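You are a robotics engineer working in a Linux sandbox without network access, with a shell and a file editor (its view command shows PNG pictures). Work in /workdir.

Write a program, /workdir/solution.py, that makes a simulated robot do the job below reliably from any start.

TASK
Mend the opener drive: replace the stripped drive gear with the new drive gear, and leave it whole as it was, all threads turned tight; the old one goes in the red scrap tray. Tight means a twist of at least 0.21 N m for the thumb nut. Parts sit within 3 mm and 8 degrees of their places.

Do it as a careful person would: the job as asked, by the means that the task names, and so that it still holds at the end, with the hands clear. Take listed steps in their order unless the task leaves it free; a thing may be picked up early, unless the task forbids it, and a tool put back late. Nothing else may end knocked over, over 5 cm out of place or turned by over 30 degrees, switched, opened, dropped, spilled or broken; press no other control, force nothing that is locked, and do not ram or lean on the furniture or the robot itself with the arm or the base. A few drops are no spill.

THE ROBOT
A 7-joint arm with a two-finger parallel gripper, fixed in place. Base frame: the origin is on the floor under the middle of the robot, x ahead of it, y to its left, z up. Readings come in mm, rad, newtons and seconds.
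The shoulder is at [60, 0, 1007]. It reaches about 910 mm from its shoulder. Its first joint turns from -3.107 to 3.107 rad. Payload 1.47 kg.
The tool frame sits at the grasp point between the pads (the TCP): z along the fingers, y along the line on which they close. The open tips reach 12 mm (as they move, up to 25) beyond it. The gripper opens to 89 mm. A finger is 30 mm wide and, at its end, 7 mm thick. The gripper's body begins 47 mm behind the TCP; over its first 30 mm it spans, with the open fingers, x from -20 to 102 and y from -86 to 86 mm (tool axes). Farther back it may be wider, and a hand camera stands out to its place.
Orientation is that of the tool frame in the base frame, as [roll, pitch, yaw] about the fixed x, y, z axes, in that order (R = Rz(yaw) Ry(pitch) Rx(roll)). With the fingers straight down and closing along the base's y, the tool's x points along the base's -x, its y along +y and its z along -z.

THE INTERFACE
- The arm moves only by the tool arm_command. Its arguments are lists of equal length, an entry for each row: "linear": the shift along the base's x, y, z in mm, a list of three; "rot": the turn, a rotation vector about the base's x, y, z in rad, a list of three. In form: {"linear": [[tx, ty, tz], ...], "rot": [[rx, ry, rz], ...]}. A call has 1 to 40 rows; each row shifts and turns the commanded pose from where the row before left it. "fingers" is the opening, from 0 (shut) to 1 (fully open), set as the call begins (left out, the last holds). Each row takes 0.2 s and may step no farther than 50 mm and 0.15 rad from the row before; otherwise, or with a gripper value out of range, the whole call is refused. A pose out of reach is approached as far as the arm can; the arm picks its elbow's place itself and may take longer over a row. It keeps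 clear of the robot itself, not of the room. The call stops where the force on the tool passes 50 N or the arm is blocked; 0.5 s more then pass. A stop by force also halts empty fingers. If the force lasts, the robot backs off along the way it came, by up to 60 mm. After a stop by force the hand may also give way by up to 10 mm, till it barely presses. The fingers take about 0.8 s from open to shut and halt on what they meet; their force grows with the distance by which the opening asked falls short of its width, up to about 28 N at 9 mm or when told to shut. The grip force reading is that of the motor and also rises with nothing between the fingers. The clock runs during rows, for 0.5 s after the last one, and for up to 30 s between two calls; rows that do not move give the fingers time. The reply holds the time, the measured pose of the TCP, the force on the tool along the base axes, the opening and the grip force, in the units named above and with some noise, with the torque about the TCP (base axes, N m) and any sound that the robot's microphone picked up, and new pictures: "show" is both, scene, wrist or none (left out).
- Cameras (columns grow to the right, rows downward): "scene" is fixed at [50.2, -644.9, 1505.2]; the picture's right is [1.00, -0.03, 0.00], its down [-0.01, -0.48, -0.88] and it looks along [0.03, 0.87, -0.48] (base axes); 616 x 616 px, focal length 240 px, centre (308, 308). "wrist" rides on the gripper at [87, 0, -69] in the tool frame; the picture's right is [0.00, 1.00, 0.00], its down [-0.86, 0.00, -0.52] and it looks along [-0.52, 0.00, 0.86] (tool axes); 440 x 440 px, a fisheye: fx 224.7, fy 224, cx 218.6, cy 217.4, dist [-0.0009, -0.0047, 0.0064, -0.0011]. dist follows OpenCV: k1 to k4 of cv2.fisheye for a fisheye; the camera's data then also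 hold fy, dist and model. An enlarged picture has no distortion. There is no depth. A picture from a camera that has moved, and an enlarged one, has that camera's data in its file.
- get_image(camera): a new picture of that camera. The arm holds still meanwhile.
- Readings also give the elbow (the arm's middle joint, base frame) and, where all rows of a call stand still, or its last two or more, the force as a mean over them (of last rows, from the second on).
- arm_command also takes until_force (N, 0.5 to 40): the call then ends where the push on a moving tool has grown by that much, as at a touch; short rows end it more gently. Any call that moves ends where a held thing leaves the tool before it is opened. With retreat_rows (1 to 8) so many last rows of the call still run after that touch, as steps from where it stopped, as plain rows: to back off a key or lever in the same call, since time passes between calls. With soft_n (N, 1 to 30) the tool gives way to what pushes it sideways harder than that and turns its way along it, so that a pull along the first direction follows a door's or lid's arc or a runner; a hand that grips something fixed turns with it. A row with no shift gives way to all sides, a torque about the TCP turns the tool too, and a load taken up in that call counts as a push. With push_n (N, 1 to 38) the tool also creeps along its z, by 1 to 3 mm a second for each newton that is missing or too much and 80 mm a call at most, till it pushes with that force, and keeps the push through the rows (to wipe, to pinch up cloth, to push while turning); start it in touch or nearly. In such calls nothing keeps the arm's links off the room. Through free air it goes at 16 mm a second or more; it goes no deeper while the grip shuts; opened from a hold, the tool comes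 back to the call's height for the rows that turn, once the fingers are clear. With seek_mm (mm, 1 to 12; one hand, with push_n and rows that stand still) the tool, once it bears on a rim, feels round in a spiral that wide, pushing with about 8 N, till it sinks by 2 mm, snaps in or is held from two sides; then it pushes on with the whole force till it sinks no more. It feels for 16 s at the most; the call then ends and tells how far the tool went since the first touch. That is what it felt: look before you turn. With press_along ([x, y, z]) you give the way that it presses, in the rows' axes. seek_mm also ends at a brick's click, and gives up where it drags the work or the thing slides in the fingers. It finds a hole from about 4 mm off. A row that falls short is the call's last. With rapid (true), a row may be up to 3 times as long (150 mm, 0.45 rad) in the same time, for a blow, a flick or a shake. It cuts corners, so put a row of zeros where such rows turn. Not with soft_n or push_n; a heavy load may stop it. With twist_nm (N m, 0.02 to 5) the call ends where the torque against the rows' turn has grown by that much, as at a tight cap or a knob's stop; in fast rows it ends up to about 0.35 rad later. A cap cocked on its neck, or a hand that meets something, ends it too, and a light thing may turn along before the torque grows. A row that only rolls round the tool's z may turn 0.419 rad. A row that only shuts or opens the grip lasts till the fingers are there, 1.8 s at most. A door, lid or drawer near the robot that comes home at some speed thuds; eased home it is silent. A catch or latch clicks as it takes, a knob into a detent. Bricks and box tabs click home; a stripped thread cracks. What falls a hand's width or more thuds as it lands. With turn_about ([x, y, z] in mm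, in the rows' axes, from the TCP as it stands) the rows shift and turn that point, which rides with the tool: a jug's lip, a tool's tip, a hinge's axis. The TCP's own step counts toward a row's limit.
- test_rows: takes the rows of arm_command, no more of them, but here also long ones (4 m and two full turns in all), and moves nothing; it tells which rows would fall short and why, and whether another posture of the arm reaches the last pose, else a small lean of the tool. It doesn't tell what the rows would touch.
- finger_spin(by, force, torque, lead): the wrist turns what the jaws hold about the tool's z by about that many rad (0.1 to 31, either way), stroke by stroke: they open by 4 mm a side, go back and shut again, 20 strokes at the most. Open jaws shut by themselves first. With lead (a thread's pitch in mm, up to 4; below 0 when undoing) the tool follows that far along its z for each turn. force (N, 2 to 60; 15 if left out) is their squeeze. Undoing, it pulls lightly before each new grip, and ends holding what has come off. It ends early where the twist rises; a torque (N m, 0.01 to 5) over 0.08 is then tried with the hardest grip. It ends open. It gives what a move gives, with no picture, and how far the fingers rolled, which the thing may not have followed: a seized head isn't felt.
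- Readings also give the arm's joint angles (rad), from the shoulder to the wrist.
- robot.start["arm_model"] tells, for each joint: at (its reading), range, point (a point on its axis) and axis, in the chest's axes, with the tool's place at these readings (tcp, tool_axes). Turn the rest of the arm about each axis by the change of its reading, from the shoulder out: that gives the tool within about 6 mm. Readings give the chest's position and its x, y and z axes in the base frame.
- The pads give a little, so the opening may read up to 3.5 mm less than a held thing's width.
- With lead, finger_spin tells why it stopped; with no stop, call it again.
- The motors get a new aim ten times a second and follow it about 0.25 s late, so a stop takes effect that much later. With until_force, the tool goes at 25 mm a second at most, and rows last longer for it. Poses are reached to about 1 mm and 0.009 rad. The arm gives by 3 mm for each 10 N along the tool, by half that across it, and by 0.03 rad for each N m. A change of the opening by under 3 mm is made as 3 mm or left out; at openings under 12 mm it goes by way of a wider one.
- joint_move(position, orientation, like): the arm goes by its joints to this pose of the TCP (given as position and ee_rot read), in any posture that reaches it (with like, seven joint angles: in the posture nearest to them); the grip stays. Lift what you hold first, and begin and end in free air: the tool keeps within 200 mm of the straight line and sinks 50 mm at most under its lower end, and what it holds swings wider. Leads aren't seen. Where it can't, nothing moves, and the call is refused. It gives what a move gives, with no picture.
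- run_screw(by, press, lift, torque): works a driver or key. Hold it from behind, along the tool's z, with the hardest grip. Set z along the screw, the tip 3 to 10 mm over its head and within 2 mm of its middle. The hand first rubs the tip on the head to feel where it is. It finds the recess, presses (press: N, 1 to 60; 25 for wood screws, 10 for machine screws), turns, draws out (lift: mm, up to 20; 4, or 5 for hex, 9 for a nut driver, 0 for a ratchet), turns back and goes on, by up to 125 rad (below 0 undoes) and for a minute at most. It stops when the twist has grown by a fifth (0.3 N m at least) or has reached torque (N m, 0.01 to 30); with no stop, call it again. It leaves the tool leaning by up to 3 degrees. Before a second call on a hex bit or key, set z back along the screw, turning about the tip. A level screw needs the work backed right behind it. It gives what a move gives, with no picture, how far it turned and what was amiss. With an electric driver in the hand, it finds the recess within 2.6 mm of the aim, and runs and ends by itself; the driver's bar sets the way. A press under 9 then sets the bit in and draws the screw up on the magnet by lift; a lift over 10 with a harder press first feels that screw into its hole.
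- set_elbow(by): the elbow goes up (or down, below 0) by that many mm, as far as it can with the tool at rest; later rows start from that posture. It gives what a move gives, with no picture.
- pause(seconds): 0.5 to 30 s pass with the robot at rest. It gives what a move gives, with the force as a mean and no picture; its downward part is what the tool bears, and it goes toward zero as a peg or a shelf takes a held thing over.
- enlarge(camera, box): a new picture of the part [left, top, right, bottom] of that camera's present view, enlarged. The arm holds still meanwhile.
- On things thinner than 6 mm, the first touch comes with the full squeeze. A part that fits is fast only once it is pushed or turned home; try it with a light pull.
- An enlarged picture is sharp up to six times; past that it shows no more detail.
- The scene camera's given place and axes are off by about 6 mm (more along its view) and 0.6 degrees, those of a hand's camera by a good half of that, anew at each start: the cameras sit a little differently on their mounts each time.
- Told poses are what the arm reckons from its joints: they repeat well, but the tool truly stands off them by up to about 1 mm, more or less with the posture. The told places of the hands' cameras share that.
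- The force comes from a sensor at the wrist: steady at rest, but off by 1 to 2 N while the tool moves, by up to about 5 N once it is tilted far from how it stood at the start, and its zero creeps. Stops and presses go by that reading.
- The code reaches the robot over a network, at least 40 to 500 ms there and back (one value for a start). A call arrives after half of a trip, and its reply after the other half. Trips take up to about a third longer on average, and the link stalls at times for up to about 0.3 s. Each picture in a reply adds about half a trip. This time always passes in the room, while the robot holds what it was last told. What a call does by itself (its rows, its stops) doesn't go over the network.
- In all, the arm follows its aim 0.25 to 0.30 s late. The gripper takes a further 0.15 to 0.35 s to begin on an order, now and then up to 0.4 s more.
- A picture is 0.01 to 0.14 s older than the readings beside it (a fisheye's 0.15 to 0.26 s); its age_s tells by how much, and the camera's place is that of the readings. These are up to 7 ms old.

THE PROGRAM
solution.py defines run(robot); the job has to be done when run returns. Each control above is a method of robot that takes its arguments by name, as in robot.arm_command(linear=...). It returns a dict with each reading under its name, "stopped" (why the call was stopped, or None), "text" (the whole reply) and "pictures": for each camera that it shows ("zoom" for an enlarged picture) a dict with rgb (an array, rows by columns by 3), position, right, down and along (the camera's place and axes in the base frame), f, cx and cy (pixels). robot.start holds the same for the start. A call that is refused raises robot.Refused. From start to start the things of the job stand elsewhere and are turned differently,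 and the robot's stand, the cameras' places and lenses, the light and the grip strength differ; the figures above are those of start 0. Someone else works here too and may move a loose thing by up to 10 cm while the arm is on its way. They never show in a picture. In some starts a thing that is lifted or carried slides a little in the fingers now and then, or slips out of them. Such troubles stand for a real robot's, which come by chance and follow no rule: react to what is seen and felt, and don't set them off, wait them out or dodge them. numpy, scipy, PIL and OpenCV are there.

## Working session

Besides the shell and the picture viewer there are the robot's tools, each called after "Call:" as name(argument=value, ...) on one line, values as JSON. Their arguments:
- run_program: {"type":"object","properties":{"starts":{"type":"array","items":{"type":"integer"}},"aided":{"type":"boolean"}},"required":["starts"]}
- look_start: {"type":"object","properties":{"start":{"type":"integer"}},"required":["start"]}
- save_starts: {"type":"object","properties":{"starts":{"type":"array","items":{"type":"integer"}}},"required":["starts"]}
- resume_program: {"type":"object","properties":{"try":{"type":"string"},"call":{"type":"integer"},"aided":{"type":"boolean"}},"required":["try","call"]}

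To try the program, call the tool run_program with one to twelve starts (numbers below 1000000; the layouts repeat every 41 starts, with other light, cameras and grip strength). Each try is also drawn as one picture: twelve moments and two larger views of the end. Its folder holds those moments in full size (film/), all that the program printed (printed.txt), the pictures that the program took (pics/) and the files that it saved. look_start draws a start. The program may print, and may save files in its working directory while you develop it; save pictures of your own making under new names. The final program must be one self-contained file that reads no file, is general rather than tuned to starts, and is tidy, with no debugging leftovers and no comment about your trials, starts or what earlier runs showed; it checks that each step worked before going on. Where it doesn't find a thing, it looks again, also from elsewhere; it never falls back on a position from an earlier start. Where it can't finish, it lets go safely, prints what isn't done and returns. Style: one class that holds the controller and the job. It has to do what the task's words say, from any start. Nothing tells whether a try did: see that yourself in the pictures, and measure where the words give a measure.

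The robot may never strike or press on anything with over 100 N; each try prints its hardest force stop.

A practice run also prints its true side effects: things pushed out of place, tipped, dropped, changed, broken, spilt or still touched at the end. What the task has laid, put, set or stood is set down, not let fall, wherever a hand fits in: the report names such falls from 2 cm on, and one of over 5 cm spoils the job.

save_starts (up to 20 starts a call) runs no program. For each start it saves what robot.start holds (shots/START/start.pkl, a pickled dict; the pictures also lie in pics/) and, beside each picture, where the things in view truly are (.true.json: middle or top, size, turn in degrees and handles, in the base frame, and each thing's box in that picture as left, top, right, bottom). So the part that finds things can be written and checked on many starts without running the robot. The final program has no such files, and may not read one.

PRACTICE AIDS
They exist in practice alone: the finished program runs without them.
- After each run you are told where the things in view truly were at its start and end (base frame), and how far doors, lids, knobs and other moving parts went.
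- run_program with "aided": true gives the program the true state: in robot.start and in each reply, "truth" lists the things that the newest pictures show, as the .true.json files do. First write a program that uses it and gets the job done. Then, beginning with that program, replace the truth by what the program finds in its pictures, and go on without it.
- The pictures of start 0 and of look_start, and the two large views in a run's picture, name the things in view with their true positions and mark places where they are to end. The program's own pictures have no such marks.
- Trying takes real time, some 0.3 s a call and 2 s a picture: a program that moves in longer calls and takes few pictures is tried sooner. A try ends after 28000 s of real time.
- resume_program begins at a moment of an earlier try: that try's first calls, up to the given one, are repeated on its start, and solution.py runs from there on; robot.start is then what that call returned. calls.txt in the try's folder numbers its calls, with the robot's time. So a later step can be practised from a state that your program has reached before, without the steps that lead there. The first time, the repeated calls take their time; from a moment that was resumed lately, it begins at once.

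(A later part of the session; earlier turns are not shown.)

```bash
cd /workdir && sed -n 1,480p solution.py
```

```text
"""Mends the opener drive: takes the stack off the shaft, puts the stripped gear in the scrap tray,
builds the stack up again on the new gear and turns the thumb nut tight.

Lengths are in mm, angles in rad, forces in N and twists in N m. The drive's frame has its origin on
the bench under the shaft, u along the bracket and v away from the robot. The tool's heading is the
bearing in which its camera looks. A thing's foot is the middle of its underside.
"""
from types import SimpleNamespace as Record

import cv2
import numpy as np
from scipy.spatial.transform import Rotation

X, Y, Z = np.eye(3)
TAU = 2 * np.pi

# The arm and the gripper.
SHOULDER = np.array([60.0, 0.0, 1007.0])
ARM_LENGTH, HAND_LENGTH, WRIST_OFFSET = 643.0, 247.0, 76.0
FULL_OPENING = 89.0
FINGER_PLAY = 12.0      # how much wider than a part the jaws open
WRIST_SWING = 2.0       # how far the last joint is turned to either side in a stroke
FINGERS_DOWN = np.diag([-1.0, 1.0, -1.0])
LYING_LEAN, INVERTED_LEAN = 0.12, 0.35  # the pitches at which parts are taken that have to be turned over
STEEP, STEEPEST = -0.5, -1.1    # the pitch from which the hand has to point sideways, and the least pitch

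# The drive; heights count from the bench.
BENCH_HEIGHT = 740.0    # for the first look only; it is measured afterwards
BRACKET_TOP, SHAFT_TIP, CLEAR_HEIGHT, SURVEY_HEIGHT = 95.5, 122.8, 136.0, 265.0
TRAY_FLOOR = 4.0
THREAD_PITCH, THREAD_LENGTH = 1.5, 9.4
TWIST_AIM, TWIST_ENOUGH = 0.42, 0.26
NUT_DRAG = 0.07         # about how far the nut turns the limit gear along as it becomes tight

GOOD_FIT = 0.55         # the share of a thing's edges that has to show where they belong
PARTIAL_FIT = 0.35      # the same on the shaft, which hides some of them
GLARE = np.log(200)     # the lightness from which a colour may be washed out


# ---------------------------------------------------------------- geometry

def altered(record, **changes):
    return Record(**{**vars(record), **changes})


def wrap(angle, period=TAU):
    return (angle + period / 2) % period - period / 2


def turned(vector):
    """The rotation matrix of a rotation vector (or of many)."""
    return Rotation.from_rotvec(vector).as_matrix()


def turn_between(start, end):
    return Rotation.from_matrix(end @ start.T).as_rotvec()


def level(bearing):
    """The level unit vector at a bearing (or at many)."""
    return np.stack([np.cos(bearing), np.sin(bearing), np.zeros_like(bearing)], -1)


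def bearing_of(vector):
    return np.arctan2(vector[1], vector[0])


def tilt_of(axes):
    return np.arccos(np.clip(axes[2, 2], -1, 1))


def upturned(shape, place):
    """The same pose, told from the part's other end."""
    return altered(place, foot=place.foot + place.axes[:, 2] * shape.height, axes=place.axes * [1, -1, -1])


def lowest(shape, place):
    """The height of a part's lowest point."""
    return min(placed(np.vstack([shape.body, shape.body * [1, 1, 0]]), place.foot, place.axes)[:, 2])


def resting(shape, point, axes, score=0.0):
    """The pose of a part that is turned that way and rests on the level of a point, with its middle over it."""
    foot = point - axes[:, 2] * shape.height / 2
    return Record(foot=foot + Z * (point[2] - lowest(shape, Record(foot=foot, axes=axes))), axes=axes, score=score)


def middle_of(shape, place):
    return place.foot + place.axes[:, 2] * shape.height / 2


def overturned(shape, place):
    """Whether a round part leans too far to be gripped as it is when it stands."""
    return shape.waist is not None and tilt_of(place.axes) > 0.45


def inverted(shape, place):
    return overturned(shape, place) and tilt_of(place.axes) > 2.3


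def grip_width(shape, place):
    return 2 * shape.radius if inverted(shape, place) else shape.width


def averted(shape, place, eye):
    """Whether it is a part's underside that faces the eye."""
    return place.axes[:, 2] @ (eye - place.foot) < shape.height / 2


def span(half, step):
    return np.arange(-half, half + step / 2, step)


def grid(*axes):
    return np.stack(np.meshgrid(*axes, indexing='ij'), -1).reshape(-1, len(axes))


def tool_axes(heading, pitch=0.0, roll=0.0):
    """The tool pointing down; pitch leans the fingers toward the heading."""
    return Rotation.from_euler('ZYX', [heading, -pitch, roll]).as_matrix() @ FINGERS_DOWN


def tip_reach(opening):
    """How far the finger tips stand out beyond the TCP at an opening."""
    return np.interp(opening, [0, 18, 30, 44, 60, 76, 89], [24.1, 25.2, 24.7, 23.4, 21.1, 16.9, 12.4])


def in_reach(tcp, tool):
    """Whether the arm reaches this pose (or these places of the TCP)."""
    arm = tcp - HAND_LENGTH * tool[:, 2] - SHOULDER
    along = arm @ tool[:, 2]
    return np.hypot(np.sqrt((arm ** 2).sum(-1) - along ** 2) - WRIST_OFFSET, along) < ARM_LENGTH


def wrist_angle(tcp, heading):
    """About where the last joint stands at this place (or these places) and heading."""
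    return wrap(np.arctan2(tcp[..., 1] - SHOULDER[1], tcp[..., 0] - SHOULDER[0]) - heading - TAU / 2)


def heading_for(tcp, wrist):
    """The heading at which, at this place, the last joint stands at about that angle."""
    return bearing_of(tcp - SHOULDER) - TAU / 2 - wrist


def angles_of(tcp, tool):
    """Heading, pitch and roll, the heading counted as the wrist has to turn to get there."""
    heading, pitch, roll = Rotation.from_matrix(tool @ FINGERS_DOWN).as_euler('ZYX')
    return np.array([heading_for(tcp, wrist_angle(tcp, heading)), -pitch, roll])


def hand_clearance(tcps, tool, opening, obstacles):
    """For each place of the TCP, how far the gripper and its camera stay from the obstacles' points."""
    x, y, z = np.moveaxis((obstacles - tcps[:, None]) @ tool, -1, 0)
    y, jaw, tip = np.abs(y), opening / 2, tip_reach(opening)
    blocks = [(-15, 15, jaw - FINGER_PLAY / 2, jaw + 7, tip), (-15, 15, jaw, jaw + 14, tip - 10),
              (-16, 16, jaw, jaw + 30, -12), (-20, 20, jaw, jaw + 42, -30), (-35, 102, -80, 80, -47),
              (-70, 70, -70, 70, -100)]
    return np.min([np.max([back - x, x - front, inner - y, y - outer, z - end], 0).min(1)
                   for back, front, inner, outer, end in blocks], 0)


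# ---------------------------------------------------------------- shapes
# An outline is a row of edge points with outward normals, in its thing's frame. It shows in a colour
# channel as a step of about the given size (outside less inside), read gap mm to either side of it.
# Where a wall under it faces the camera, the edge that shows is the foot of that wall.

def outline(points, normals, channel, step, gap, wall=0.0, signed=True):
    return Record(points=points, normals=normals, channel=channel, step=step, gap=gap, wall=wall, signed=signed)


def ring(radius, z, count=12):
    return level((np.arange(count) + 0.5) * TAU / count) * radius + Z * z


def circle(radius, z, channel, step, gap, count=24, x=0.0, **more):
    return outline(ring(radius, z, count) + X * x, ring(1, 0, count), channel, step, gap, **more)


def toothed(radius, depth, teeth, z, channel, step, **more):
    angle = np.arange(4 * teeth) * TAU / (4 * teeth)
    normals = level(angle) + level(angle + TAU / 4) * (np.sin(teeth * angle) * depth * teeth / radius)[:, None]
    points = level(angle) * (radius + depth * np.cos(teeth * angle))[:, None] + Z * z
    return outline(points, normals / np.linalg.norm(normals, axis=1, keepdims=True), channel, step, 0.45, **more)


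def oblong(length, width, z, channel, step, gap, pitch, **more):
    sides = ((X, length, width), (-X, length, width), (Y, width, length), (-Y, width, length))
    points, normals = zip(*[(normal * out / 2 + np.cross(Z, normal) * s + Z * z, normal) for normal, out, along in sides
                            for s in span(pitch * ((along / 2 - 4) // pitch), pitch)])
    return outline(np.array(points), np.array(normals), channel, step, gap, **more)


def slab(length, width, z, pitch=8):
    """Points that cover a level rectangle."""
    return grid(*[np.linspace(-side / 2, side / 2, int(side / pitch) + 2) for side in (length, width)], [z])


def rim(length, width, z):
    """Points that follow a level rectangle's edges closely."""
    points = slab(length, width, z, 4)
    return points[np.abs(points[:, :2] / [length, width]).max(1) > 0.499]


def lying(shape, radii, channel, step, silhouette=True):
    """A round part on its side, about its middle and with its top toward x: the upper arcs of its two rims, and
    its flanks. The radii are spread evenly from its foot to its top."""
    angles = span(1.0, 0.25) * (1.0 if silhouette else 0.7)
    profile, lines = np.c_[np.linspace(-0.48, 0.48, len(radii)) * shape.height, radii], []
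    for x, radius in profile[[0, -1]]:
        arc = X * x + radius * (np.outer(np.sin(angles), Y) + np.outer(np.cos(angles), Z))
        lines.append(outline(arc, np.sign(arc * X), channel, step, 1.2, wall=2 * arc[:, 2:] * silhouette))
    flanks = np.array([(x, side * radius, 0) for x, radius in profile[1:-1] for side in (-1, 1)])
    lines.append(outline(flanks, np.sign(flanks * Y), channel, step, 1.2, signed=silhouette))
    return altered(shape, rough=lines, face=grid((-2, 2), (-4, 4), [min(radii) - 0.5]))


def drive_gear(label, edge, tints):
    return Record(
        label=label, height=36, radius=34, width=28, tips=24, seat=46.5, teeth=32, period=TAU / 2, stride=2.5,
        waist=11, side=TAU / 4,
        body=np.vstack([ring(34, 22, 32), ring(22, 22, 16), ring(14, 36), [Z * 36]]), face=ring(27, 22), tints=tints,
        rough=[circle(6.75, 36, 'light', 0.3, 2.5), circle(6.75, 36, 'light', 0.3, 1.5), edge],
        exact=[circle(6.7, 36.2, 'light', 0.15, 0.6, 60), toothed(32.45, -1.67, 32, 22, 'light', -0.1, signed=False)])


def flat_side(gear):
    """A drive gear on its head: its teeth are then level with the mouth of its bore."""
    rough, exact = ([altered(line, points=line.points * [1, 1, 0] + Z * gear.height) for line in lines]
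                    for lines in (gear.rough, gear.exact))
    return altered(gear, face=ring(24, gear.height), rough=rough, exact=exact)


# The fields of a shape:
#   width, tips   the width at which it is gripped, and the finger tips' height over its foot
#   waist, side   for a round part, its height for a grip upside down, and the tilt at which it lies on its side
#   seat, period  its foot's height on the drive, and the turn after which it looks the same
#   stride, body  the step of a search for it, and points on its upper side
#   face, tints   points on its face, and their colours as (channel, value, tolerance)
#   rough, exact  outlines for finding it and for measuring it
BRACKET_ARMS = grid((-40, -30, 30, 40), (-9, 9), [0])
SHAPES = {
    'nut': Record(
        label='thumb nut', height=12, radius=15, width=30, tips=2, seat=112.5, teeth=24, period=TAU / 24, stride=2,
        waist=6, side=TAU / 4,
        body=np.vstack([ring(15, 12, 16), [Z * 12]]), face=ring(10, 12), tints=[('warm', -0.03, 0.17)],
        rough=[circle(5.8, 12, 'light', 0.25, 2), circle(14.7, 11.5, 'light', 0.08, 2, signed=False)],
        exact=[circle(5.45, 11.1, 'light', 0.15, 0.6, 30), toothed(14.3, 0.3, 24, 11.3, 'light', -0.1, wall=1.55),
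               circle(12.95, 12, 'light', -0.1, 0.3, 60)]),
    'limit': Record(
        label='limit gear', height=16, radius=16, width=32, tips=2.5, seat=96.5, teeth=16, period=TAU / 16, stride=2,
        waist=8, side=TAU / 4,
        body=np.vstack([ring(16, 16, 16), [Z * 16]]), face=ring(10, 16), tints=[('warm', -0.03, 0.17)],
        rough=[circle(7, 16, 'light', 0.1, 2.5), circle(14.8, 16, 'light', 0.4, 3, wall=16)],
        exact=[circle(6.72, 15.6, 'light', 0.08, 0.6, 60), toothed(14.4, 1.23, 16, 15.6, 'light', 0.1, signed=False)]),
    'bracket': Record(
        label='shaft bracket', height=10, radius=65, width=36, tips=1.5, seat=85.5, teeth=0, period=TAU / 2, stride=4,
        waist=None, side=TAU / 4,
        body=slab(126, 36, 10), face=BRACKET_ARMS + Z * 10, tints=[('warm', -0.45, 0.28)],
        rough=[oblong(126, 36, 10, 'warm', 0.2, 6, 9, wall=10), oblong(126, 36, 10, 'warm', 0.2, 3, 9, wall=10)],
        exact=[oblong(126, 36, 10, 'warm', 0.1, 0.8, 2, wall=10),
               circle(11.75, 10, 'light', 0.1, 0.6, 40, signed=False),
               *(circle(4.25, 10, 'light', 0.1, 0.6, x=x, signed=False) for x in (-50, 50))]),
    'bush': Record(
        label='bronze bushing', height=14, radius=14, width=22, tips=4.3, seat=82.5, teeth=0, period=TAU / 16,
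        stride=1.5, waist=1.5, side=1.83, body=np.vstack([ring(14, 3, 16), ring(11, 14)]),
        face=ring(8.4, 14), tints=[('warm', 0.55, 0.27), ('red', 0.2, 0.17)],
        rough=[circle(6.75, 14, 'light', 0.2, 1.6), circle(10.3, 14, 'light', 0.1, 1.6, signed=False)],
        exact=[circle(6.75, 14, 'light', 0.15, 0.6, 60), circle(9.9, 14, 'light', -0.1, 0.5, 60),
               circle(14, 2.5, 'warm', -0.1, 0.6, 40, wall=2)]),
    'old': drive_gear('stripped drive gear', circle(32, 22, 'red', 0.06, 4.5, signed=False),
                      [('warm', 0.3, 0.19), ('red', 0.1, 0.13)]),
    'new': drive_gear('new drive gear', circle(32, 22, 'light', -0.1, 4.5), [('warm', 0.0, 0.17)]),
    'tray': Record(
        label='scrap tray', height=30, radius=90, teeth=0, period=TAU / 4, stride=5,
        body=np.vstack([rim(130, 130, 30), rim(122, 122, 30), slab(110, 110, TRAY_FLOOR, 14)]),
        face=ring(52, TRAY_FLOOR), tints=[('red', 0.45, 0.25)],
        rough=[oblong(130, 130, 30, 'red', -0.2, 9, 14, wall=30), oblong(130, 130, 30, 'red', -0.2, 5, 14, wall=30)]),
}
# The parts whose underside looks otherwise than their top, each as if it stood on its head.
UNDERSIDES = {
    'bush': altered(SHAPES['bush'], face=ring(10.5, 14),
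                    rough=[circle(6.75, 14, 'light', 0.2, 1.6), circle(14, 14, 'warm', -0.2, 2, wall=3)],
                    exact=[circle(6.75, 14, 'light', 0.15, 0.6, 60), circle(14, 13.5, 'warm', -0.1, 0.6, 60, wall=2)]),
    'old': flat_side(SHAPES['old']),
    'new': flat_side(SHAPES['new']),
}
# The parts that may come to lie on their side.
LYING = {
    'nut': lying(SHAPES['nut'], [14.6] * 7, 'light', -0.15, silhouette=False),
    'limit': lying(SHAPES['limit'], [15] * 7, 'light', 0.3),
    'bush': lying(SHAPES['bush'], [13.8, 14] + [11] * 6 + [10.3], 'warm', -0.25),
    'old': lying(SHAPES['old'], [33] * 5 + [14] * 3, 'warm', -0.15),
    'new': lying(SHAPES['new'], [33] * 5 + [14] * 3, 'light', -0.12),
}
STACK = ('nut', 'limit', 'bracket', 'bush', 'old')
DRIVE = Record(
    height=BRACKET_TOP, radius=100, period=TAU / 2, stride=4,
    face=BRACKET_ARMS + Z * BRACKET_TOP, tints=SHAPES['bracket'].tints,
    body=np.vstack([rim(160, 120, 18), slab(160, 120, 18, 16), slab(126, 92, 40, 10), ring(6, SHAFT_TIP, 6)]
                   + [ring(7, 85, 6) + X * u for u in (-50, 50)] + [[[u, 0, 102]] for u in (-50, 50)]),
    rough=[oblong(126, 36, BRACKET_TOP, 'warm', 0.2, 6, 9, wall=10),
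           oblong(160, 120, 18, 'warm', -0.15, 8, 14, wall=18)],
    exact=[oblong(125.9, 35.9, BRACKET_TOP, 'warm', 0.1, 0.8, 2, wall=10),
           circle(4.1, SHAFT_TIP, 'light', -0.25, 0.6, 72)])


# ---------------------------------------------------------------- pictures

def project(view, points):
    """The pixels at which points of the base frame show."""
    x, y, z = np.moveaxis((points - view.eye) @ view.axes, -1, 0)
    lens = view.lens
    if lens.get('model') == 'fisheye':
        r = np.hypot(x, y) + 1e-9
        t = np.arctan2(r, z)
        scale = t * np.polyval([*lens['dist'][::-1], 1], t * t) / r
    else:
        scale = 1 / np.maximum(z, 1e-3)
    return np.stack([lens['cx'] + lens['f'] * scale * x, lens['cy'] + lens.get('fy', lens['f']) * scale * y], -1)


def remount(view, mount):
    """Corrects the told place of a camera by a shift and a turn in the tool's axes."""
    lens = view.lens
    view.eye = lens['position'] + view.tool @ mount[:3]
    view.axes = turned(view.tool @ mount[3:]) @ np.array([lens['right'], lens['down'], lens['along']]).T
    return view


def make_view(picture, tcp, tool, mount, opening=None):
    """A picture as three channels whose steps hardly depend on the light. Given the opening, the gripper
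    is blanked out."""
    view = remount(Record(lens=picture, tcp=tcp, tool=tool), mount)
    rgb = cv2.GaussianBlur(picture['rgb'].astype(np.float32), (0, 0), 0.8)
    if opening is not None:
        mask = np.zeros(rgb.shape[:2], np.uint8)
        jaw, tip = opening / 2 + 1, tip_reach(opening)
        finger = [(jaw, tip), (jaw + 9, tip), (jaw + 22, -10), (72, -36), (jaw, -47)]
        solids = [np.array([(x, side * y, z) for x in (-15, 16) for y, z in finger]) for side in (-1, 1)]
        for corners in solids + [grid((-25, 35), (y, y + 25), (-44, -75)) for y in range(-100, 100, 25)]:
            cv2.fillConvexPoly(mask, cv2.convexHull(project(view, corners @ tool.T + tcp).astype(np.int32)), 1)
        if picture.get('model') == 'fisheye':
            rows, columns = np.indices(mask.shape)
            mask[np.hypot(columns - picture['cx'], rows - picture['cy']) > 1.05 * picture['f']] = 1
        rgb[mask > 0] = np.nan
    r, g, b = np.moveaxis(rgb, -1, 0)
    view.channels = {'light': np.log((r + g + b) / 3 + 15), 'warm': (r - b) / (r + b + 20),
                     'red': (r - g) / (r + g + 20)}
    return view


def read(view, channel, pixels):
    """The channel's values at these pixels; NaN where the picture shows nothing."""
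    flat = pixels.reshape(-1, 2).astype(np.float32)
    rows = np.resize(flat, (len(flat) // 1024 + 1, 1024, 2))
    values = cv2.remap(view.channels[channel], rows, None, cv2.INTER_LINEAR, borderValue=np.nan)
    return values.ravel()[:len(flat)].reshape(pixels.shape[:-1])


def placed(points, foot, axes):
    """A thing's points in the base frame, for one pose or many."""
    return points @ np.swapaxes(axes, -1, -2) + foot[..., None, :]


def placed_outline(view, line, foot, axes):
    points, normals = placed(line.points, foot, axes), line.normals @ np.swapaxes(axes, -1, -2)
    if np.any(line.wall):
        facing = ((view.eye - points) * normals).sum(-1, keepdims=True) > 0
        points = points - facing * line.wall * axes[..., None, :, 2]
    return points, normals


def seen_mean(values):
    """The mean over the last axis; it counts for less where under half of the values are seen."""
    return np.nansum(values, -1) / np.maximum(np.isfinite(values).sum(-1), values.shape[-1] / 2)


def tint_match(view, points, channel, value, tolerance):
    """How well the colour at each point matches, from 0 to 1; glare may hide any colour."""
    pixels = project(view, points)
    match = 1 / (1 + ((read(view, channel, pixels) - value) / tolerance) ** 6)
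    return np.maximum(match, 0.8 * (read(view, 'light', pixels) > GLARE))


def colour_likeness(view, shape, feet, axes):
    """How well a shape's colours show at each of many poses, from 0 to 1."""
    return np.prod([seen_mean(tint_match(view, placed(shape.face, feet, axes), *tint)) for tint in shape.tints], 0)


def likeness(view, lines, feet, axes):
    """How well the outlines show at each of many poses, from 0 to 1."""
    scores = []
    for line in lines:
        points, normals = placed_outline(view, line, feet, axes)
        inner, outer = (read(view, line.channel, project(view, points + side * line.gap * normals)) for side in (-1, 1))
        rise = np.tanh((outer - inner) / line.step)
        scores.append(seen_mean(rise if line.signed else np.abs(rise)))
    return np.prod(np.clip(scores, 0, 1), 0) ** (1 / len(lines))


def search(view, shape, centre, half, turns=None):
    """The likeliest places of a shape that stands level at the centre's height, within half of it."""
    offsets = grid(span(half, shape.stride), span(half, shape.stride), [0])
    feet, large = centre + offsets[np.linalg.norm(offsets, axis=1) < 1.15 * half], shape.radius > 40
    probes = ring(np.hypot(*shape.face[0, :2]), shape.face[0, 2], 10 if large else 4)
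    for tint in shape.tints:
        feet = feet[(tint_match(view, feet[:, None] + probes, *tint) > 0.17).sum(1) >= (2 if large else 3)]
    if not len(feet):
        return []
    if turns is None:
        turns = turned(np.outer(np.arange(0, shape.period, 0.1) if large else [0.0], Z))
    scores = np.hstack([[likeness(view, shape.rough, some, axes) * colour_likeness(view, shape, some, axes)
                         for axes in turns] for some in np.array_split(feet, len(feet) // 2000 + 1)])
    best, places = scores.max(0), []
    while len(places) < 4 and best.max() > 0:
        k = np.argmax(best)
        places.append(Record(score=best[k], foot=feet[k], axes=turns[np.argmax(scores[:, k])]))
        best[np.linalg.norm(feet - feet[k], axis=1) < shape.radius] = 0
    return places


def search_lying(view, name, centre, half):
    """The likeliest poses of a round part that lies on its side. All but the stripped gear, whose size and colour
    tell it, need bare bench round most of them."""
    shape, places = SHAPES[name], []
    stride, step = (2.5, TAU / 24) if half > 20 else (0.7, TAU / 72)
    middle = middle_of(shape, resting(shape, centre, turned(Y * shape.side)))
    turns = turned(np.outer(np.arange(0, TAU, step), Z)) @ turned(Y * (shape.side - TAU / 4))
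    for found in search(view, altered(LYING[name], stride=stride), middle, half, turns):
        below = np.append(found.foot[:2], centre[2])
        around = read(view, 'light', project(view, below + ring(shape.radius + 15, 0, 24)))
        bare = np.isfinite(around).any() and np.mean(np.abs(around - np.nanmedian(around)) < 0.15) > 0.5
        if bare or name == 'old':
            places.append(resting(shape, below, found.axes @ turned(Y * TAU / 4), found.score))
    return places


def still_lying(view, name, place, bench):
    """The pose of a part that seemed to lie on its side, from a closer view. None if it doesn't lie there."""
    shape = SHAPES[name]
    middle = middle_of(shape, place)
    found = search_lying(view, name, np.append(middle[:2], bench), 12)
    standing = search(view, shape, np.append(middle[:2], bench), 12)
    if not found or found[0].score < 0.45 or standing and standing[0].score > max(0.72, found[0].score + 0.1):
        return None
    unmoved = np.linalg.norm(middle_of(shape, found[0]) - middle) < 3
    return place if unmoved and place.score > found[0].score + 0.1 else found[0]


def find_edges(view, line, foot, axes, reach):
    """Looks for an outline's edge up to reach mm to both sides of it. Gives the points (in the thing's
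    frame) whose edge shows, the edge's pixels, its normals in mm per pixel and how many points are in view."""
    points, normals = placed_outline(view, line, foot, axes)
    pixels = project(view, points)
    along = project(view, points + 0.1 * np.cross(axes[:, 2], normals)) - pixels
    across = along[:, ::-1] * [1, -1] / (np.linalg.norm(along, axis=1, keepdims=True) + 1e-12)
    across *= np.sign((across * (project(view, points + 0.1 * normals) - pixels)).sum(1, keepdims=True))
    size = np.linalg.norm(points - view.eye, axis=1).mean() / view.lens['f']
    half = np.ceil(max(reach / size, 1.5))
    offsets = span(half + 2, 0.5)
    profile = read(view, line.channel, pixels[:, None] + offsets[:, None] * across[:, None])
    rise = (profile[:, 6:] - profile[:, :-6]) / line.step
    visible = np.isfinite(rise).all(1)
    rise, offsets = np.nan_to_num(rise if line.signed else np.abs(rise)), offsets[3:-3]
    peaks = rise[:, 1:-1] * (rise[:, 1:-1] >= np.maximum(rise[:, :-2], rise[:, 2:]))
    best = np.argmax(peaks * np.exp(-0.5 * (offsets[1:-1] / half) ** 2), 1) + 1
    before, peak, after = (rise[np.arange(len(best)), best + k] for k in (-1, 0, 1))
    shift = offsets[best] + 0.25 * np.clip((before - after) / np.minimum(before - 2 * peak + after, -1e-9), -2, 2)
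    good = visible & (peak > 0.4) & (peak >= before) & (peak >= after)
    return Record(view=view, points=((points - foot) @ axes)[good], pixels=(pixels + shift[:, None] * across)[good],
                  across=across[good] * size, visible=visible.sum())


def misfits(found, foot, axes):
    """How far, in mm, the found edges lie from where this pose would put them."""
    return np.concatenate([((project(edges.view, placed(edges.points, foot, axes)) - edges.pixels) * edges.across)
                           for edges in found]).sum(1)


def adjust(errors_of, values, guess, slack, scale):
```

Call:
run_program(starts=[200,201,202,203,204,205,206,207,208,209,210,211])

```text
start 200: the program ran to its end; ended at 288 s after 239 calls; force stops 0; side effects: og nut on the floor; picture: runs/065_start200/film.png
truly, at the start (base frame, mm): new drive gear middle [613.0, 426.0, 758.0], turned -4.0 degrees; shaft bracket middle [488.0, 502.0, 830.0], turned -45.0 degrees; limit gear middle [488.0, 502.0, 844.0], turned -45.0 degrees; thumb nut middle [488.0, 502.0, 858.0], turned -45.0 degrees; stripped drive gear middle [488.0, 502.0, 804.0], turned -45.0 degrees; scrap top [349.0, 676.0, 744.0], turned -47.0 degrees
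truly, at the end (base frame, mm): new drive gear middle [613.0, 426.0, 758.0], turned -4.0 degrees; shaft bracket middle [488.0, 502.0, 830.0], turned -45.0 degrees; limit gear middle [488.0, 502.0, 844.0], turned -45.0 degrees; thumb nut middle [-394.0, 352.0, 15.0], turned -47.0 degrees; stripped drive gear middle [488.0, 502.0, 804.0], turned -45.0 degrees; scrap top [349.0, 676.0, 744.0], turned -47.0 degrees; red scrap tray middle [349.0, 676.0, 755.0], turned -47.0 degrees
Stopped: the thumb nut was not found. Not done: take off the thumb nut, take off the limit gear, take off the shaft bracket, take off the bronze bushing, look at the scrap tray, scrap the stripped gear, fit the new drive gear, fit the bronze bushing, fit the shaft bracket, fit the limit gear, fit the thumb nut.

start 201: the program ran to its end; ended at 664 s after 442 calls; force stops 0; side effects: none; picture: runs/065_start201/film.png
truly, at the start (base frame, mm): new drive gear middle [400.0, 371.0, 758.0], turned -113.0 degrees; shaft bracket middle [346.0, 573.0, 830.0], turned -45.0 degrees; limit gear middle [346.0, 573.0, 844.0], turned -45.0 degrees; thumb nut middle [346.0, 573.0, 858.0], turned -45.0 degrees; stripped drive gear middle [346.0, 573.0, 804.0], turned -45.0 degrees; scrap top [151.0, 715.0, 744.0], turned -21.0 degrees
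truly, at the end (base frame, mm): new drive gear middle [347.0, 573.0, 804.0], turned 135.0 degrees; shaft bracket middle [346.0, 573.0, 830.0], turned -46.0 degrees; limit gear middle [347.0, 573.0, 844.0], turned -45.0 degrees; thumb nut middle [346.0, 573.0, 858.0], turned -30.0 degrees; stripped drive gear middle [155.0, 694.0, 762.0], turned -45.0 degrees; scrap top [151.0, 715.0, 744.0], turned -21.0 degrees; red scrap tray middle [151.0, 715.0, 755.0], turned -21.0 degrees
The drive is mended and the stripped gear is in the scrap tray.

start 202: the program ran to its end; ended at 680 s after 454 calls; force stops 0; side effects: none; picture: runs/065_start202/film.png
truly, at the start (base frame, mm): new drive gear middle [521.0, 285.0, 758.0], turned -153.0 degrees; shaft bracket middle [417.0, 431.0, 830.0], turned -45.0 degrees; limit gear middle [417.0, 431.0, 844.0], turned -45.0 degrees; thumb nut middle [417.0, 431.0, 858.0], turned -45.0 degrees; stripped drive gear middle [417.0, 431.0, 804.0], turned -45.0 degrees; scrap top [235.0, 533.0, 744.0], turned -49.0 degrees; red scrap tray middle [235.0, 533.0, 755.0], turned -49.0 degrees; leaflet middle [570.0, 586.0, 873.0], turned -42.0 degrees
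truly, at the end (base frame, mm): new drive gear middle [418.0, 431.0, 804.0], turned 134.0 degrees; shaft bracket middle [417.0, 432.0, 830.0], turned -45.0 degrees; limit gear middle [417.0, 432.0, 844.0], turned -45.0 degrees; thumb nut middle [417.0, 431.0, 858.0], turned -65.0 degrees; stripped drive gear middle [236.0, 533.0, 762.0], turned -38.0 degrees; scrap top [235.0, 533.0, 744.0], turned -49.0 degrees; red scrap tray middle [235.0, 533.0, 755.0], turned -49.0 degrees; leaflet middle [570.0, 586.0, 873.0], turned -42.0 degrees
The drive is mended and the stripped gear is in the scrap tray.

start 203: the program ran to its end; ended at 758 s after 481 calls; force stops 0; side effects: none; picture: runs/065_start203/film.png
truly, at the start (base frame, mm): new drive gear middle [493.0, 348.0, 758.0], turned 133.0 degrees; shaft bracket middle [417.0, 502.0, 830.0], turned -45.0 degrees; limit gear middle [417.0, 502.0, 844.0], turned -45.0 degrees; thumb nut middle [417.0, 502.0, 858.0], turned -45.0 degrees; stripped drive gear middle [417.0, 502.0, 804.0], turned -45.0 degrees; scrap top [272.0, 621.0, 744.0], turned -64.0 degrees
truly, at the end (base frame, mm): new drive gear middle [417.0, 502.0, 804.0], turned -45.0 degrees; shaft bracket middle [417.0, 503.0, 830.0], turned -45.0 degrees; limit gear middle [417.0, 503.0, 844.0], turned -46.0 degrees; thumb nut middle [417.0, 502.0, 858.0], turned 164.0 degrees; stripped drive gear middle [271.0, 619.0, 762.0], turned -45.0 degrees; scrap top [272.0, 621.0, 744.0], turned -64.0 degrees; red scrap tray middle [272.0, 621.0, 755.0], turned -64.0 degrees; leaflet middle [593.0, 761.0, 873.0], turned -49.0 degrees
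The drive is mended and the stripped gear is in the scrap tray.

start 204: the program ran to its end; ended at 726 s after 453 calls; force stops 0; side effects: none; picture: runs/065_start204/film.png
truly, at the start (base frame, mm): new drive gear middle [551.0, 516.0, 758.0], turned 98.0 degrees; shaft bracket middle [382.0, 537.0, 830.0], turned -45.0 degrees; limit gear middle [382.0, 537.0, 844.0], turned -45.0 degrees; thumb nut middle [382.0, 537.0, 858.0], turned -45.0 degrees; stripped drive gear middle [382.0, 537.0, 804.0], turned -45.0 degrees; scrap top [267.0, 706.0, 744.0], turned -74.0 degrees
truly, at the end (base frame, mm): new drive gear middle [381.0, 537.0, 804.0], turned -43.0 degrees; shaft bracket middle [382.0, 538.0, 830.0], turned -45.0 degrees; limit gear middle [382.0, 538.0, 844.0], turned -66.0 degrees; thumb nut middle [382.0, 537.0, 858.0], turned -179.0 degrees; stripped drive gear middle [259.0, 688.0, 762.0], turned -45.0 degrees; scrap top [267.0, 706.0, 744.0], turned -74.0 degrees; red scrap tray middle [267.0, 706.0, 755.0], turned -74.0 degrees
The drive is mended and the stripped gear is in the scrap tray.

start 205: the program ran to its end; ended at 873 s after 482 calls; force stops 0; side effects: none; picture: runs/065_start205/film.png
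truly, at the start (base frame, mm): new drive gear middle [592.0, 390.0, 758.0], turned -156.0 degrees; shaft bracket middle [488.0, 502.0, 830.0], turned -45.0 degrees; limit gear middle [488.0, 502.0, 844.0], turned -45.0 degrees; thumb nut middle [488.0, 502.0, 858.0], turned -45.0 degrees; stripped drive gear middle [488.0, 502.0, 804.0], turned -45.0 degrees; scrap top [313.0, 592.0, 744.0], turned -68.0 degrees; seed fence middle [77.0, 749.0, 763.0], turned -45.0 degrees
truly, at the end (base frame, mm): new drive gear middle [488.0, 502.0, 804.0], turned 134.0 degrees; shaft bracket middle [488.0, 503.0, 830.0], turned -45.0 degrees; limit gear middle [488.0, 502.0, 844.0], turned -46.0 degrees; thumb nut middle [488.0, 502.0, 858.0], turned -174.0 degrees; stripped drive gear middle [312.0, 594.0, 762.0], turned -45.0 degrees; scrap top [313.0, 592.0, 744.0], turned -68.0 degrees; red scrap tray middle [313.0, 592.0, 755.0], turned -68.0 degrees; leaflet middle [588.0, 717.0, 873.0], turned -38.0 degrees
The drive is mended and the stripped gear is in the scrap tray.

start 206: the program ran to its end; ended at 817 s after 476 calls; force stops 0; side effects: none; picture: runs/065_start206/film.png
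truly, at the start (base frame, mm): new drive gear middle [530.0, -29.0, 758.0], turned 78.0 degrees; shaft bracket middle [650.0, 10.0, 830.0], turned -90.0 degrees; limit gear middle [650.0, 10.0, 844.0], turned -90.0 degrees; thumb nut middle [650.0, 10.0, 858.0], turned -90.0 degrees; stripped drive gear middle [650.0, 10.0, 804.0], turned -90.0 degrees; scrap top [618.0, 247.0, 744.0], turned -84.0 degrees; seed fence middle [534.0, 475.0, 763.0], turned -90.0 degrees; seed fence middle [576.0, 475.0, 763.0], turned -90.0 degrees; feeder perch middle [623.0, 475.0, 771.0], turned -90.0 degrees; red scrap tray middle [618.0, 247.0, 755.0], turned -84.0 degrees; feeder perch middle [665.0, 475.0, 771.0], turned -90.0 degrees
truly, at the end (base frame, mm): new drive gear middle [650.0, 10.0, 804.0], turned -90.0 degrees; shaft bracket middle [650.0, 10.0, 830.0], turned -90.0 degrees; limit gear middle [650.0, 10.0, 844.0], turned -89.0 degrees; thumb nut middle [650.0, 10.0, 858.0], turned -103.0 degrees; stripped drive gear middle [620.0, 249.0, 762.0], turned -90.0 degrees; scrap top [618.0, 247.0, 744.0], turned -84.0 degrees; red scrap tray middle [618.0, 247.0, 755.0], turned -84.0 degrees; leaflet middle [949.0, 56.0, 873.0], turned -100.0 degrees
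The drive is mended and the stripped gear is in the scrap tray.

start 207: the program ran to its end; ended at 778 s after 502 calls; force stops 0; side effects: none; picture: runs/065_start207/film.png
truly, at the start (base frame, mm): new drive gear middle [510.0, 308.0, 758.0], turned -130.0 degrees; shaft bracket middle [417.0, 431.0, 830.0], turned -45.0 degrees; limit gear middle [417.0, 431.0, 844.0], turned -45.0 degrees; thumb nut middle [417.0, 431.0, 858.0], turned -45.0 degrees; stripped drive gear middle [417.0, 431.0, 804.0], turned -45.0 degrees; scrap top [266.0, 560.0, 744.0], turned -19.0 degrees
truly, at the end (base frame, mm): new drive gear middle [417.0, 432.0, 804.0], turned 135.0 degrees; bronze bushing middle [417.0, 432.0, 829.0], turned -47.0 degrees; shaft bracket middle [417.0, 432.0, 830.0], turned -46.0 degrees; limit gear middle [418.0, 431.0, 844.0], turned -46.0 degrees; thumb nut middle [417.0, 431.0, 858.0], turned -5.0 degrees; stripped drive gear middle [266.0, 563.0, 762.0], turned -45.0 degrees; scrap top [266.0, 560.0, 744.0], turned -19.0 degrees; red scrap tray middle [266.0, 560.0, 755.0], turned -19.0 degrees
The drive is mended and the stripped gear is in the scrap tray.

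start 208: the program ran to its end; ended at 691 s after 468 calls; force stops 0; side effects: none; picture: runs/065_start208/film.png
truly, at the start (base frame, mm): new drive gear middle [480.0, 197.0, 758.0], turned 42.0 degrees; shaft bracket middle [417.0, 361.0, 830.0], turned -45.0 degrees; limit gear middle [417.0, 361.0, 844.0], turned -45.0 degrees; thumb nut middle [417.0, 361.0, 858.0], turned -45.0 degrees; stripped drive gear middle [417.0, 361.0, 804.0], turned -45.0 degrees; scrap top [208.0, 432.0, 744.0], turned -44.0 degrees; red scrap tray middle [208.0, 432.0, 755.0], turned -44.0 degrees; seed fence middle [6.0, 607.0, 763.0], turned -45.0 degrees; seed fence middle [36.0, 637.0, 763.0], turned -45.0 degrees; feeder perch middle [69.0, 670.0, 771.0], turned -45.0 degrees
truly, at the end (base frame, mm): new drive gear middle [417.0, 361.0, 804.0], turned -45.0 degrees; shaft bracket middle [417.0, 361.0, 830.0], turned -46.0 degrees; limit gear middle [417.0, 361.0, 844.0], turned -45.0 degrees; thumb nut middle [417.0, 361.0, 858.0], turned 37.0 degrees; stripped drive gear middle [206.0, 432.0, 762.0], turned -45.0 degrees; scrap top [208.0, 432.0, 744.0], turned -44.0 degrees; red scrap tray middle [208.0, 432.0, 755.0], turned -44.0 degrees; leaflet middle [530.0, 552.0, 873.0], turned -29.0 degrees
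The drive is mended and the stripped gear is in the scrap tray.

start 209: the program ran to its end; ended at 708 s after 477 calls; force stops 0; side effects: none; picture: runs/065_start209/film.png
truly, at the start (base frame, mm): new drive gear middle [505.0, 230.0, 758.0], turned -52.0 degrees; shaft bracket middle [453.0, 396.0, 830.0], turned -45.0 degrees; limit gear middle [453.0, 396.0, 844.0], turned -45.0 degrees; thumb nut middle [453.0, 396.0, 858.0], turned -45.0 degrees; stripped drive gear middle [453.0, 396.0, 804.0], turned -45.0 degrees; scrap top [322.0, 544.0, 744.0], turned -17.0 degrees
truly, at the end (base frame, mm): new drive gear middle [453.0, 397.0, 804.0], turned 135.0 degrees; shaft bracket middle [452.0, 397.0, 830.0], turned -46.0 degrees; limit gear middle [452.0, 397.0, 844.0], turned -45.0 degrees; thumb nut middle [453.0, 396.0, 858.0], turned 3.0 degrees; stripped drive gear middle [321.0, 543.0, 762.0], turned -45.0 degrees; scrap top [322.0, 544.0, 744.0], turned -17.0 degrees; red scrap tray middle [322.0, 544.0, 755.0], turned -17.0 degrees
The drive is mended and the stripped gear is in the scrap tray.

start 210: the program ran to its end; ended at 726 s after 480 calls; force stops 0; side effects: none; picture: runs/065_start210/film.png
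truly, at the start (base frame, mm): new drive gear middle [587.0, 347.0, 758.0], turned -128.0 degrees; shaft bracket middle [417.0, 431.0, 830.0], turned -45.0 degrees; limit gear middle [417.0, 431.0, 844.0], turned -45.0 degrees; thumb nut middle [417.0, 431.0, 858.0], turned -45.0 degrees; stripped drive gear middle [417.0, 431.0, 804.0], turned -45.0 degrees; scrap top [274.0, 560.0, 744.0], turned -45.0 degrees
truly, at the end (base frame, mm): new drive gear middle [418.0, 431.0, 804.0], turned 135.0 degrees; shaft bracket middle [417.0, 432.0, 830.0], turned -45.0 degrees; limit gear middle [417.0, 432.0, 844.0], turned 1.0 degrees; thumb nut middle [417.0, 431.0, 858.0], turned 1.0 degrees; stripped drive gear middle [275.0, 558.0, 762.0], turned -45.0 degrees; scrap top [274.0, 560.0, 744.0], turned -45.0 degrees; red scrap tray middle [274.0, 560.0, 755.0], turned -45.0 degrees; leaflet middle [474.0, 642.0, 873.0], turned -45.0 degrees
The drive is mended and the stripped gear is in the scrap tray.

start 211: the program ran to its end; ended at 828 s after 466 calls; force stops 0; side effects: none; picture: runs/065_start211/film.png
truly, at the start (base frame, mm): new drive gear middle [635.0, 415.0, 758.0], turned -11.0 degrees; shaft bracket middle [488.0, 502.0, 830.0], turned -45.0 degrees; limit gear middle [488.0, 502.0, 844.0], turned -45.0 degrees; thumb nut middle [488.0, 502.0, 858.0], turned -45.0 degrees; stripped drive gear middle [488.0, 502.0, 804.0], turned -45.0 degrees; scrap top [330.0, 571.0, 744.0], turned -43.0 degrees
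truly, at the end (base frame, mm): new drive gear middle [488.0, 502.0, 804.0], turned -45.0 degrees; shaft bracket middle [488.0, 503.0, 830.0], turned -45.0 degrees; limit gear middle [487.0, 502.0, 844.0], turned -45.0 degrees; thumb nut middle [488.0, 502.0, 858.0], turned 176.0 degrees; stripped drive gear middle [331.0, 569.0, 762.0], turned -45.0 degrees; scrap top [330.0, 571.0, 744.0], turned -43.0 degrees; red scrap tray middle [330.0, 571.0, 755.0], turned -43.0 degrees; leaflet middle [605.0, 753.0, 873.0], turned -52.0 degrees
The drive is mended and the stripped gear is in the scrap tray.
```

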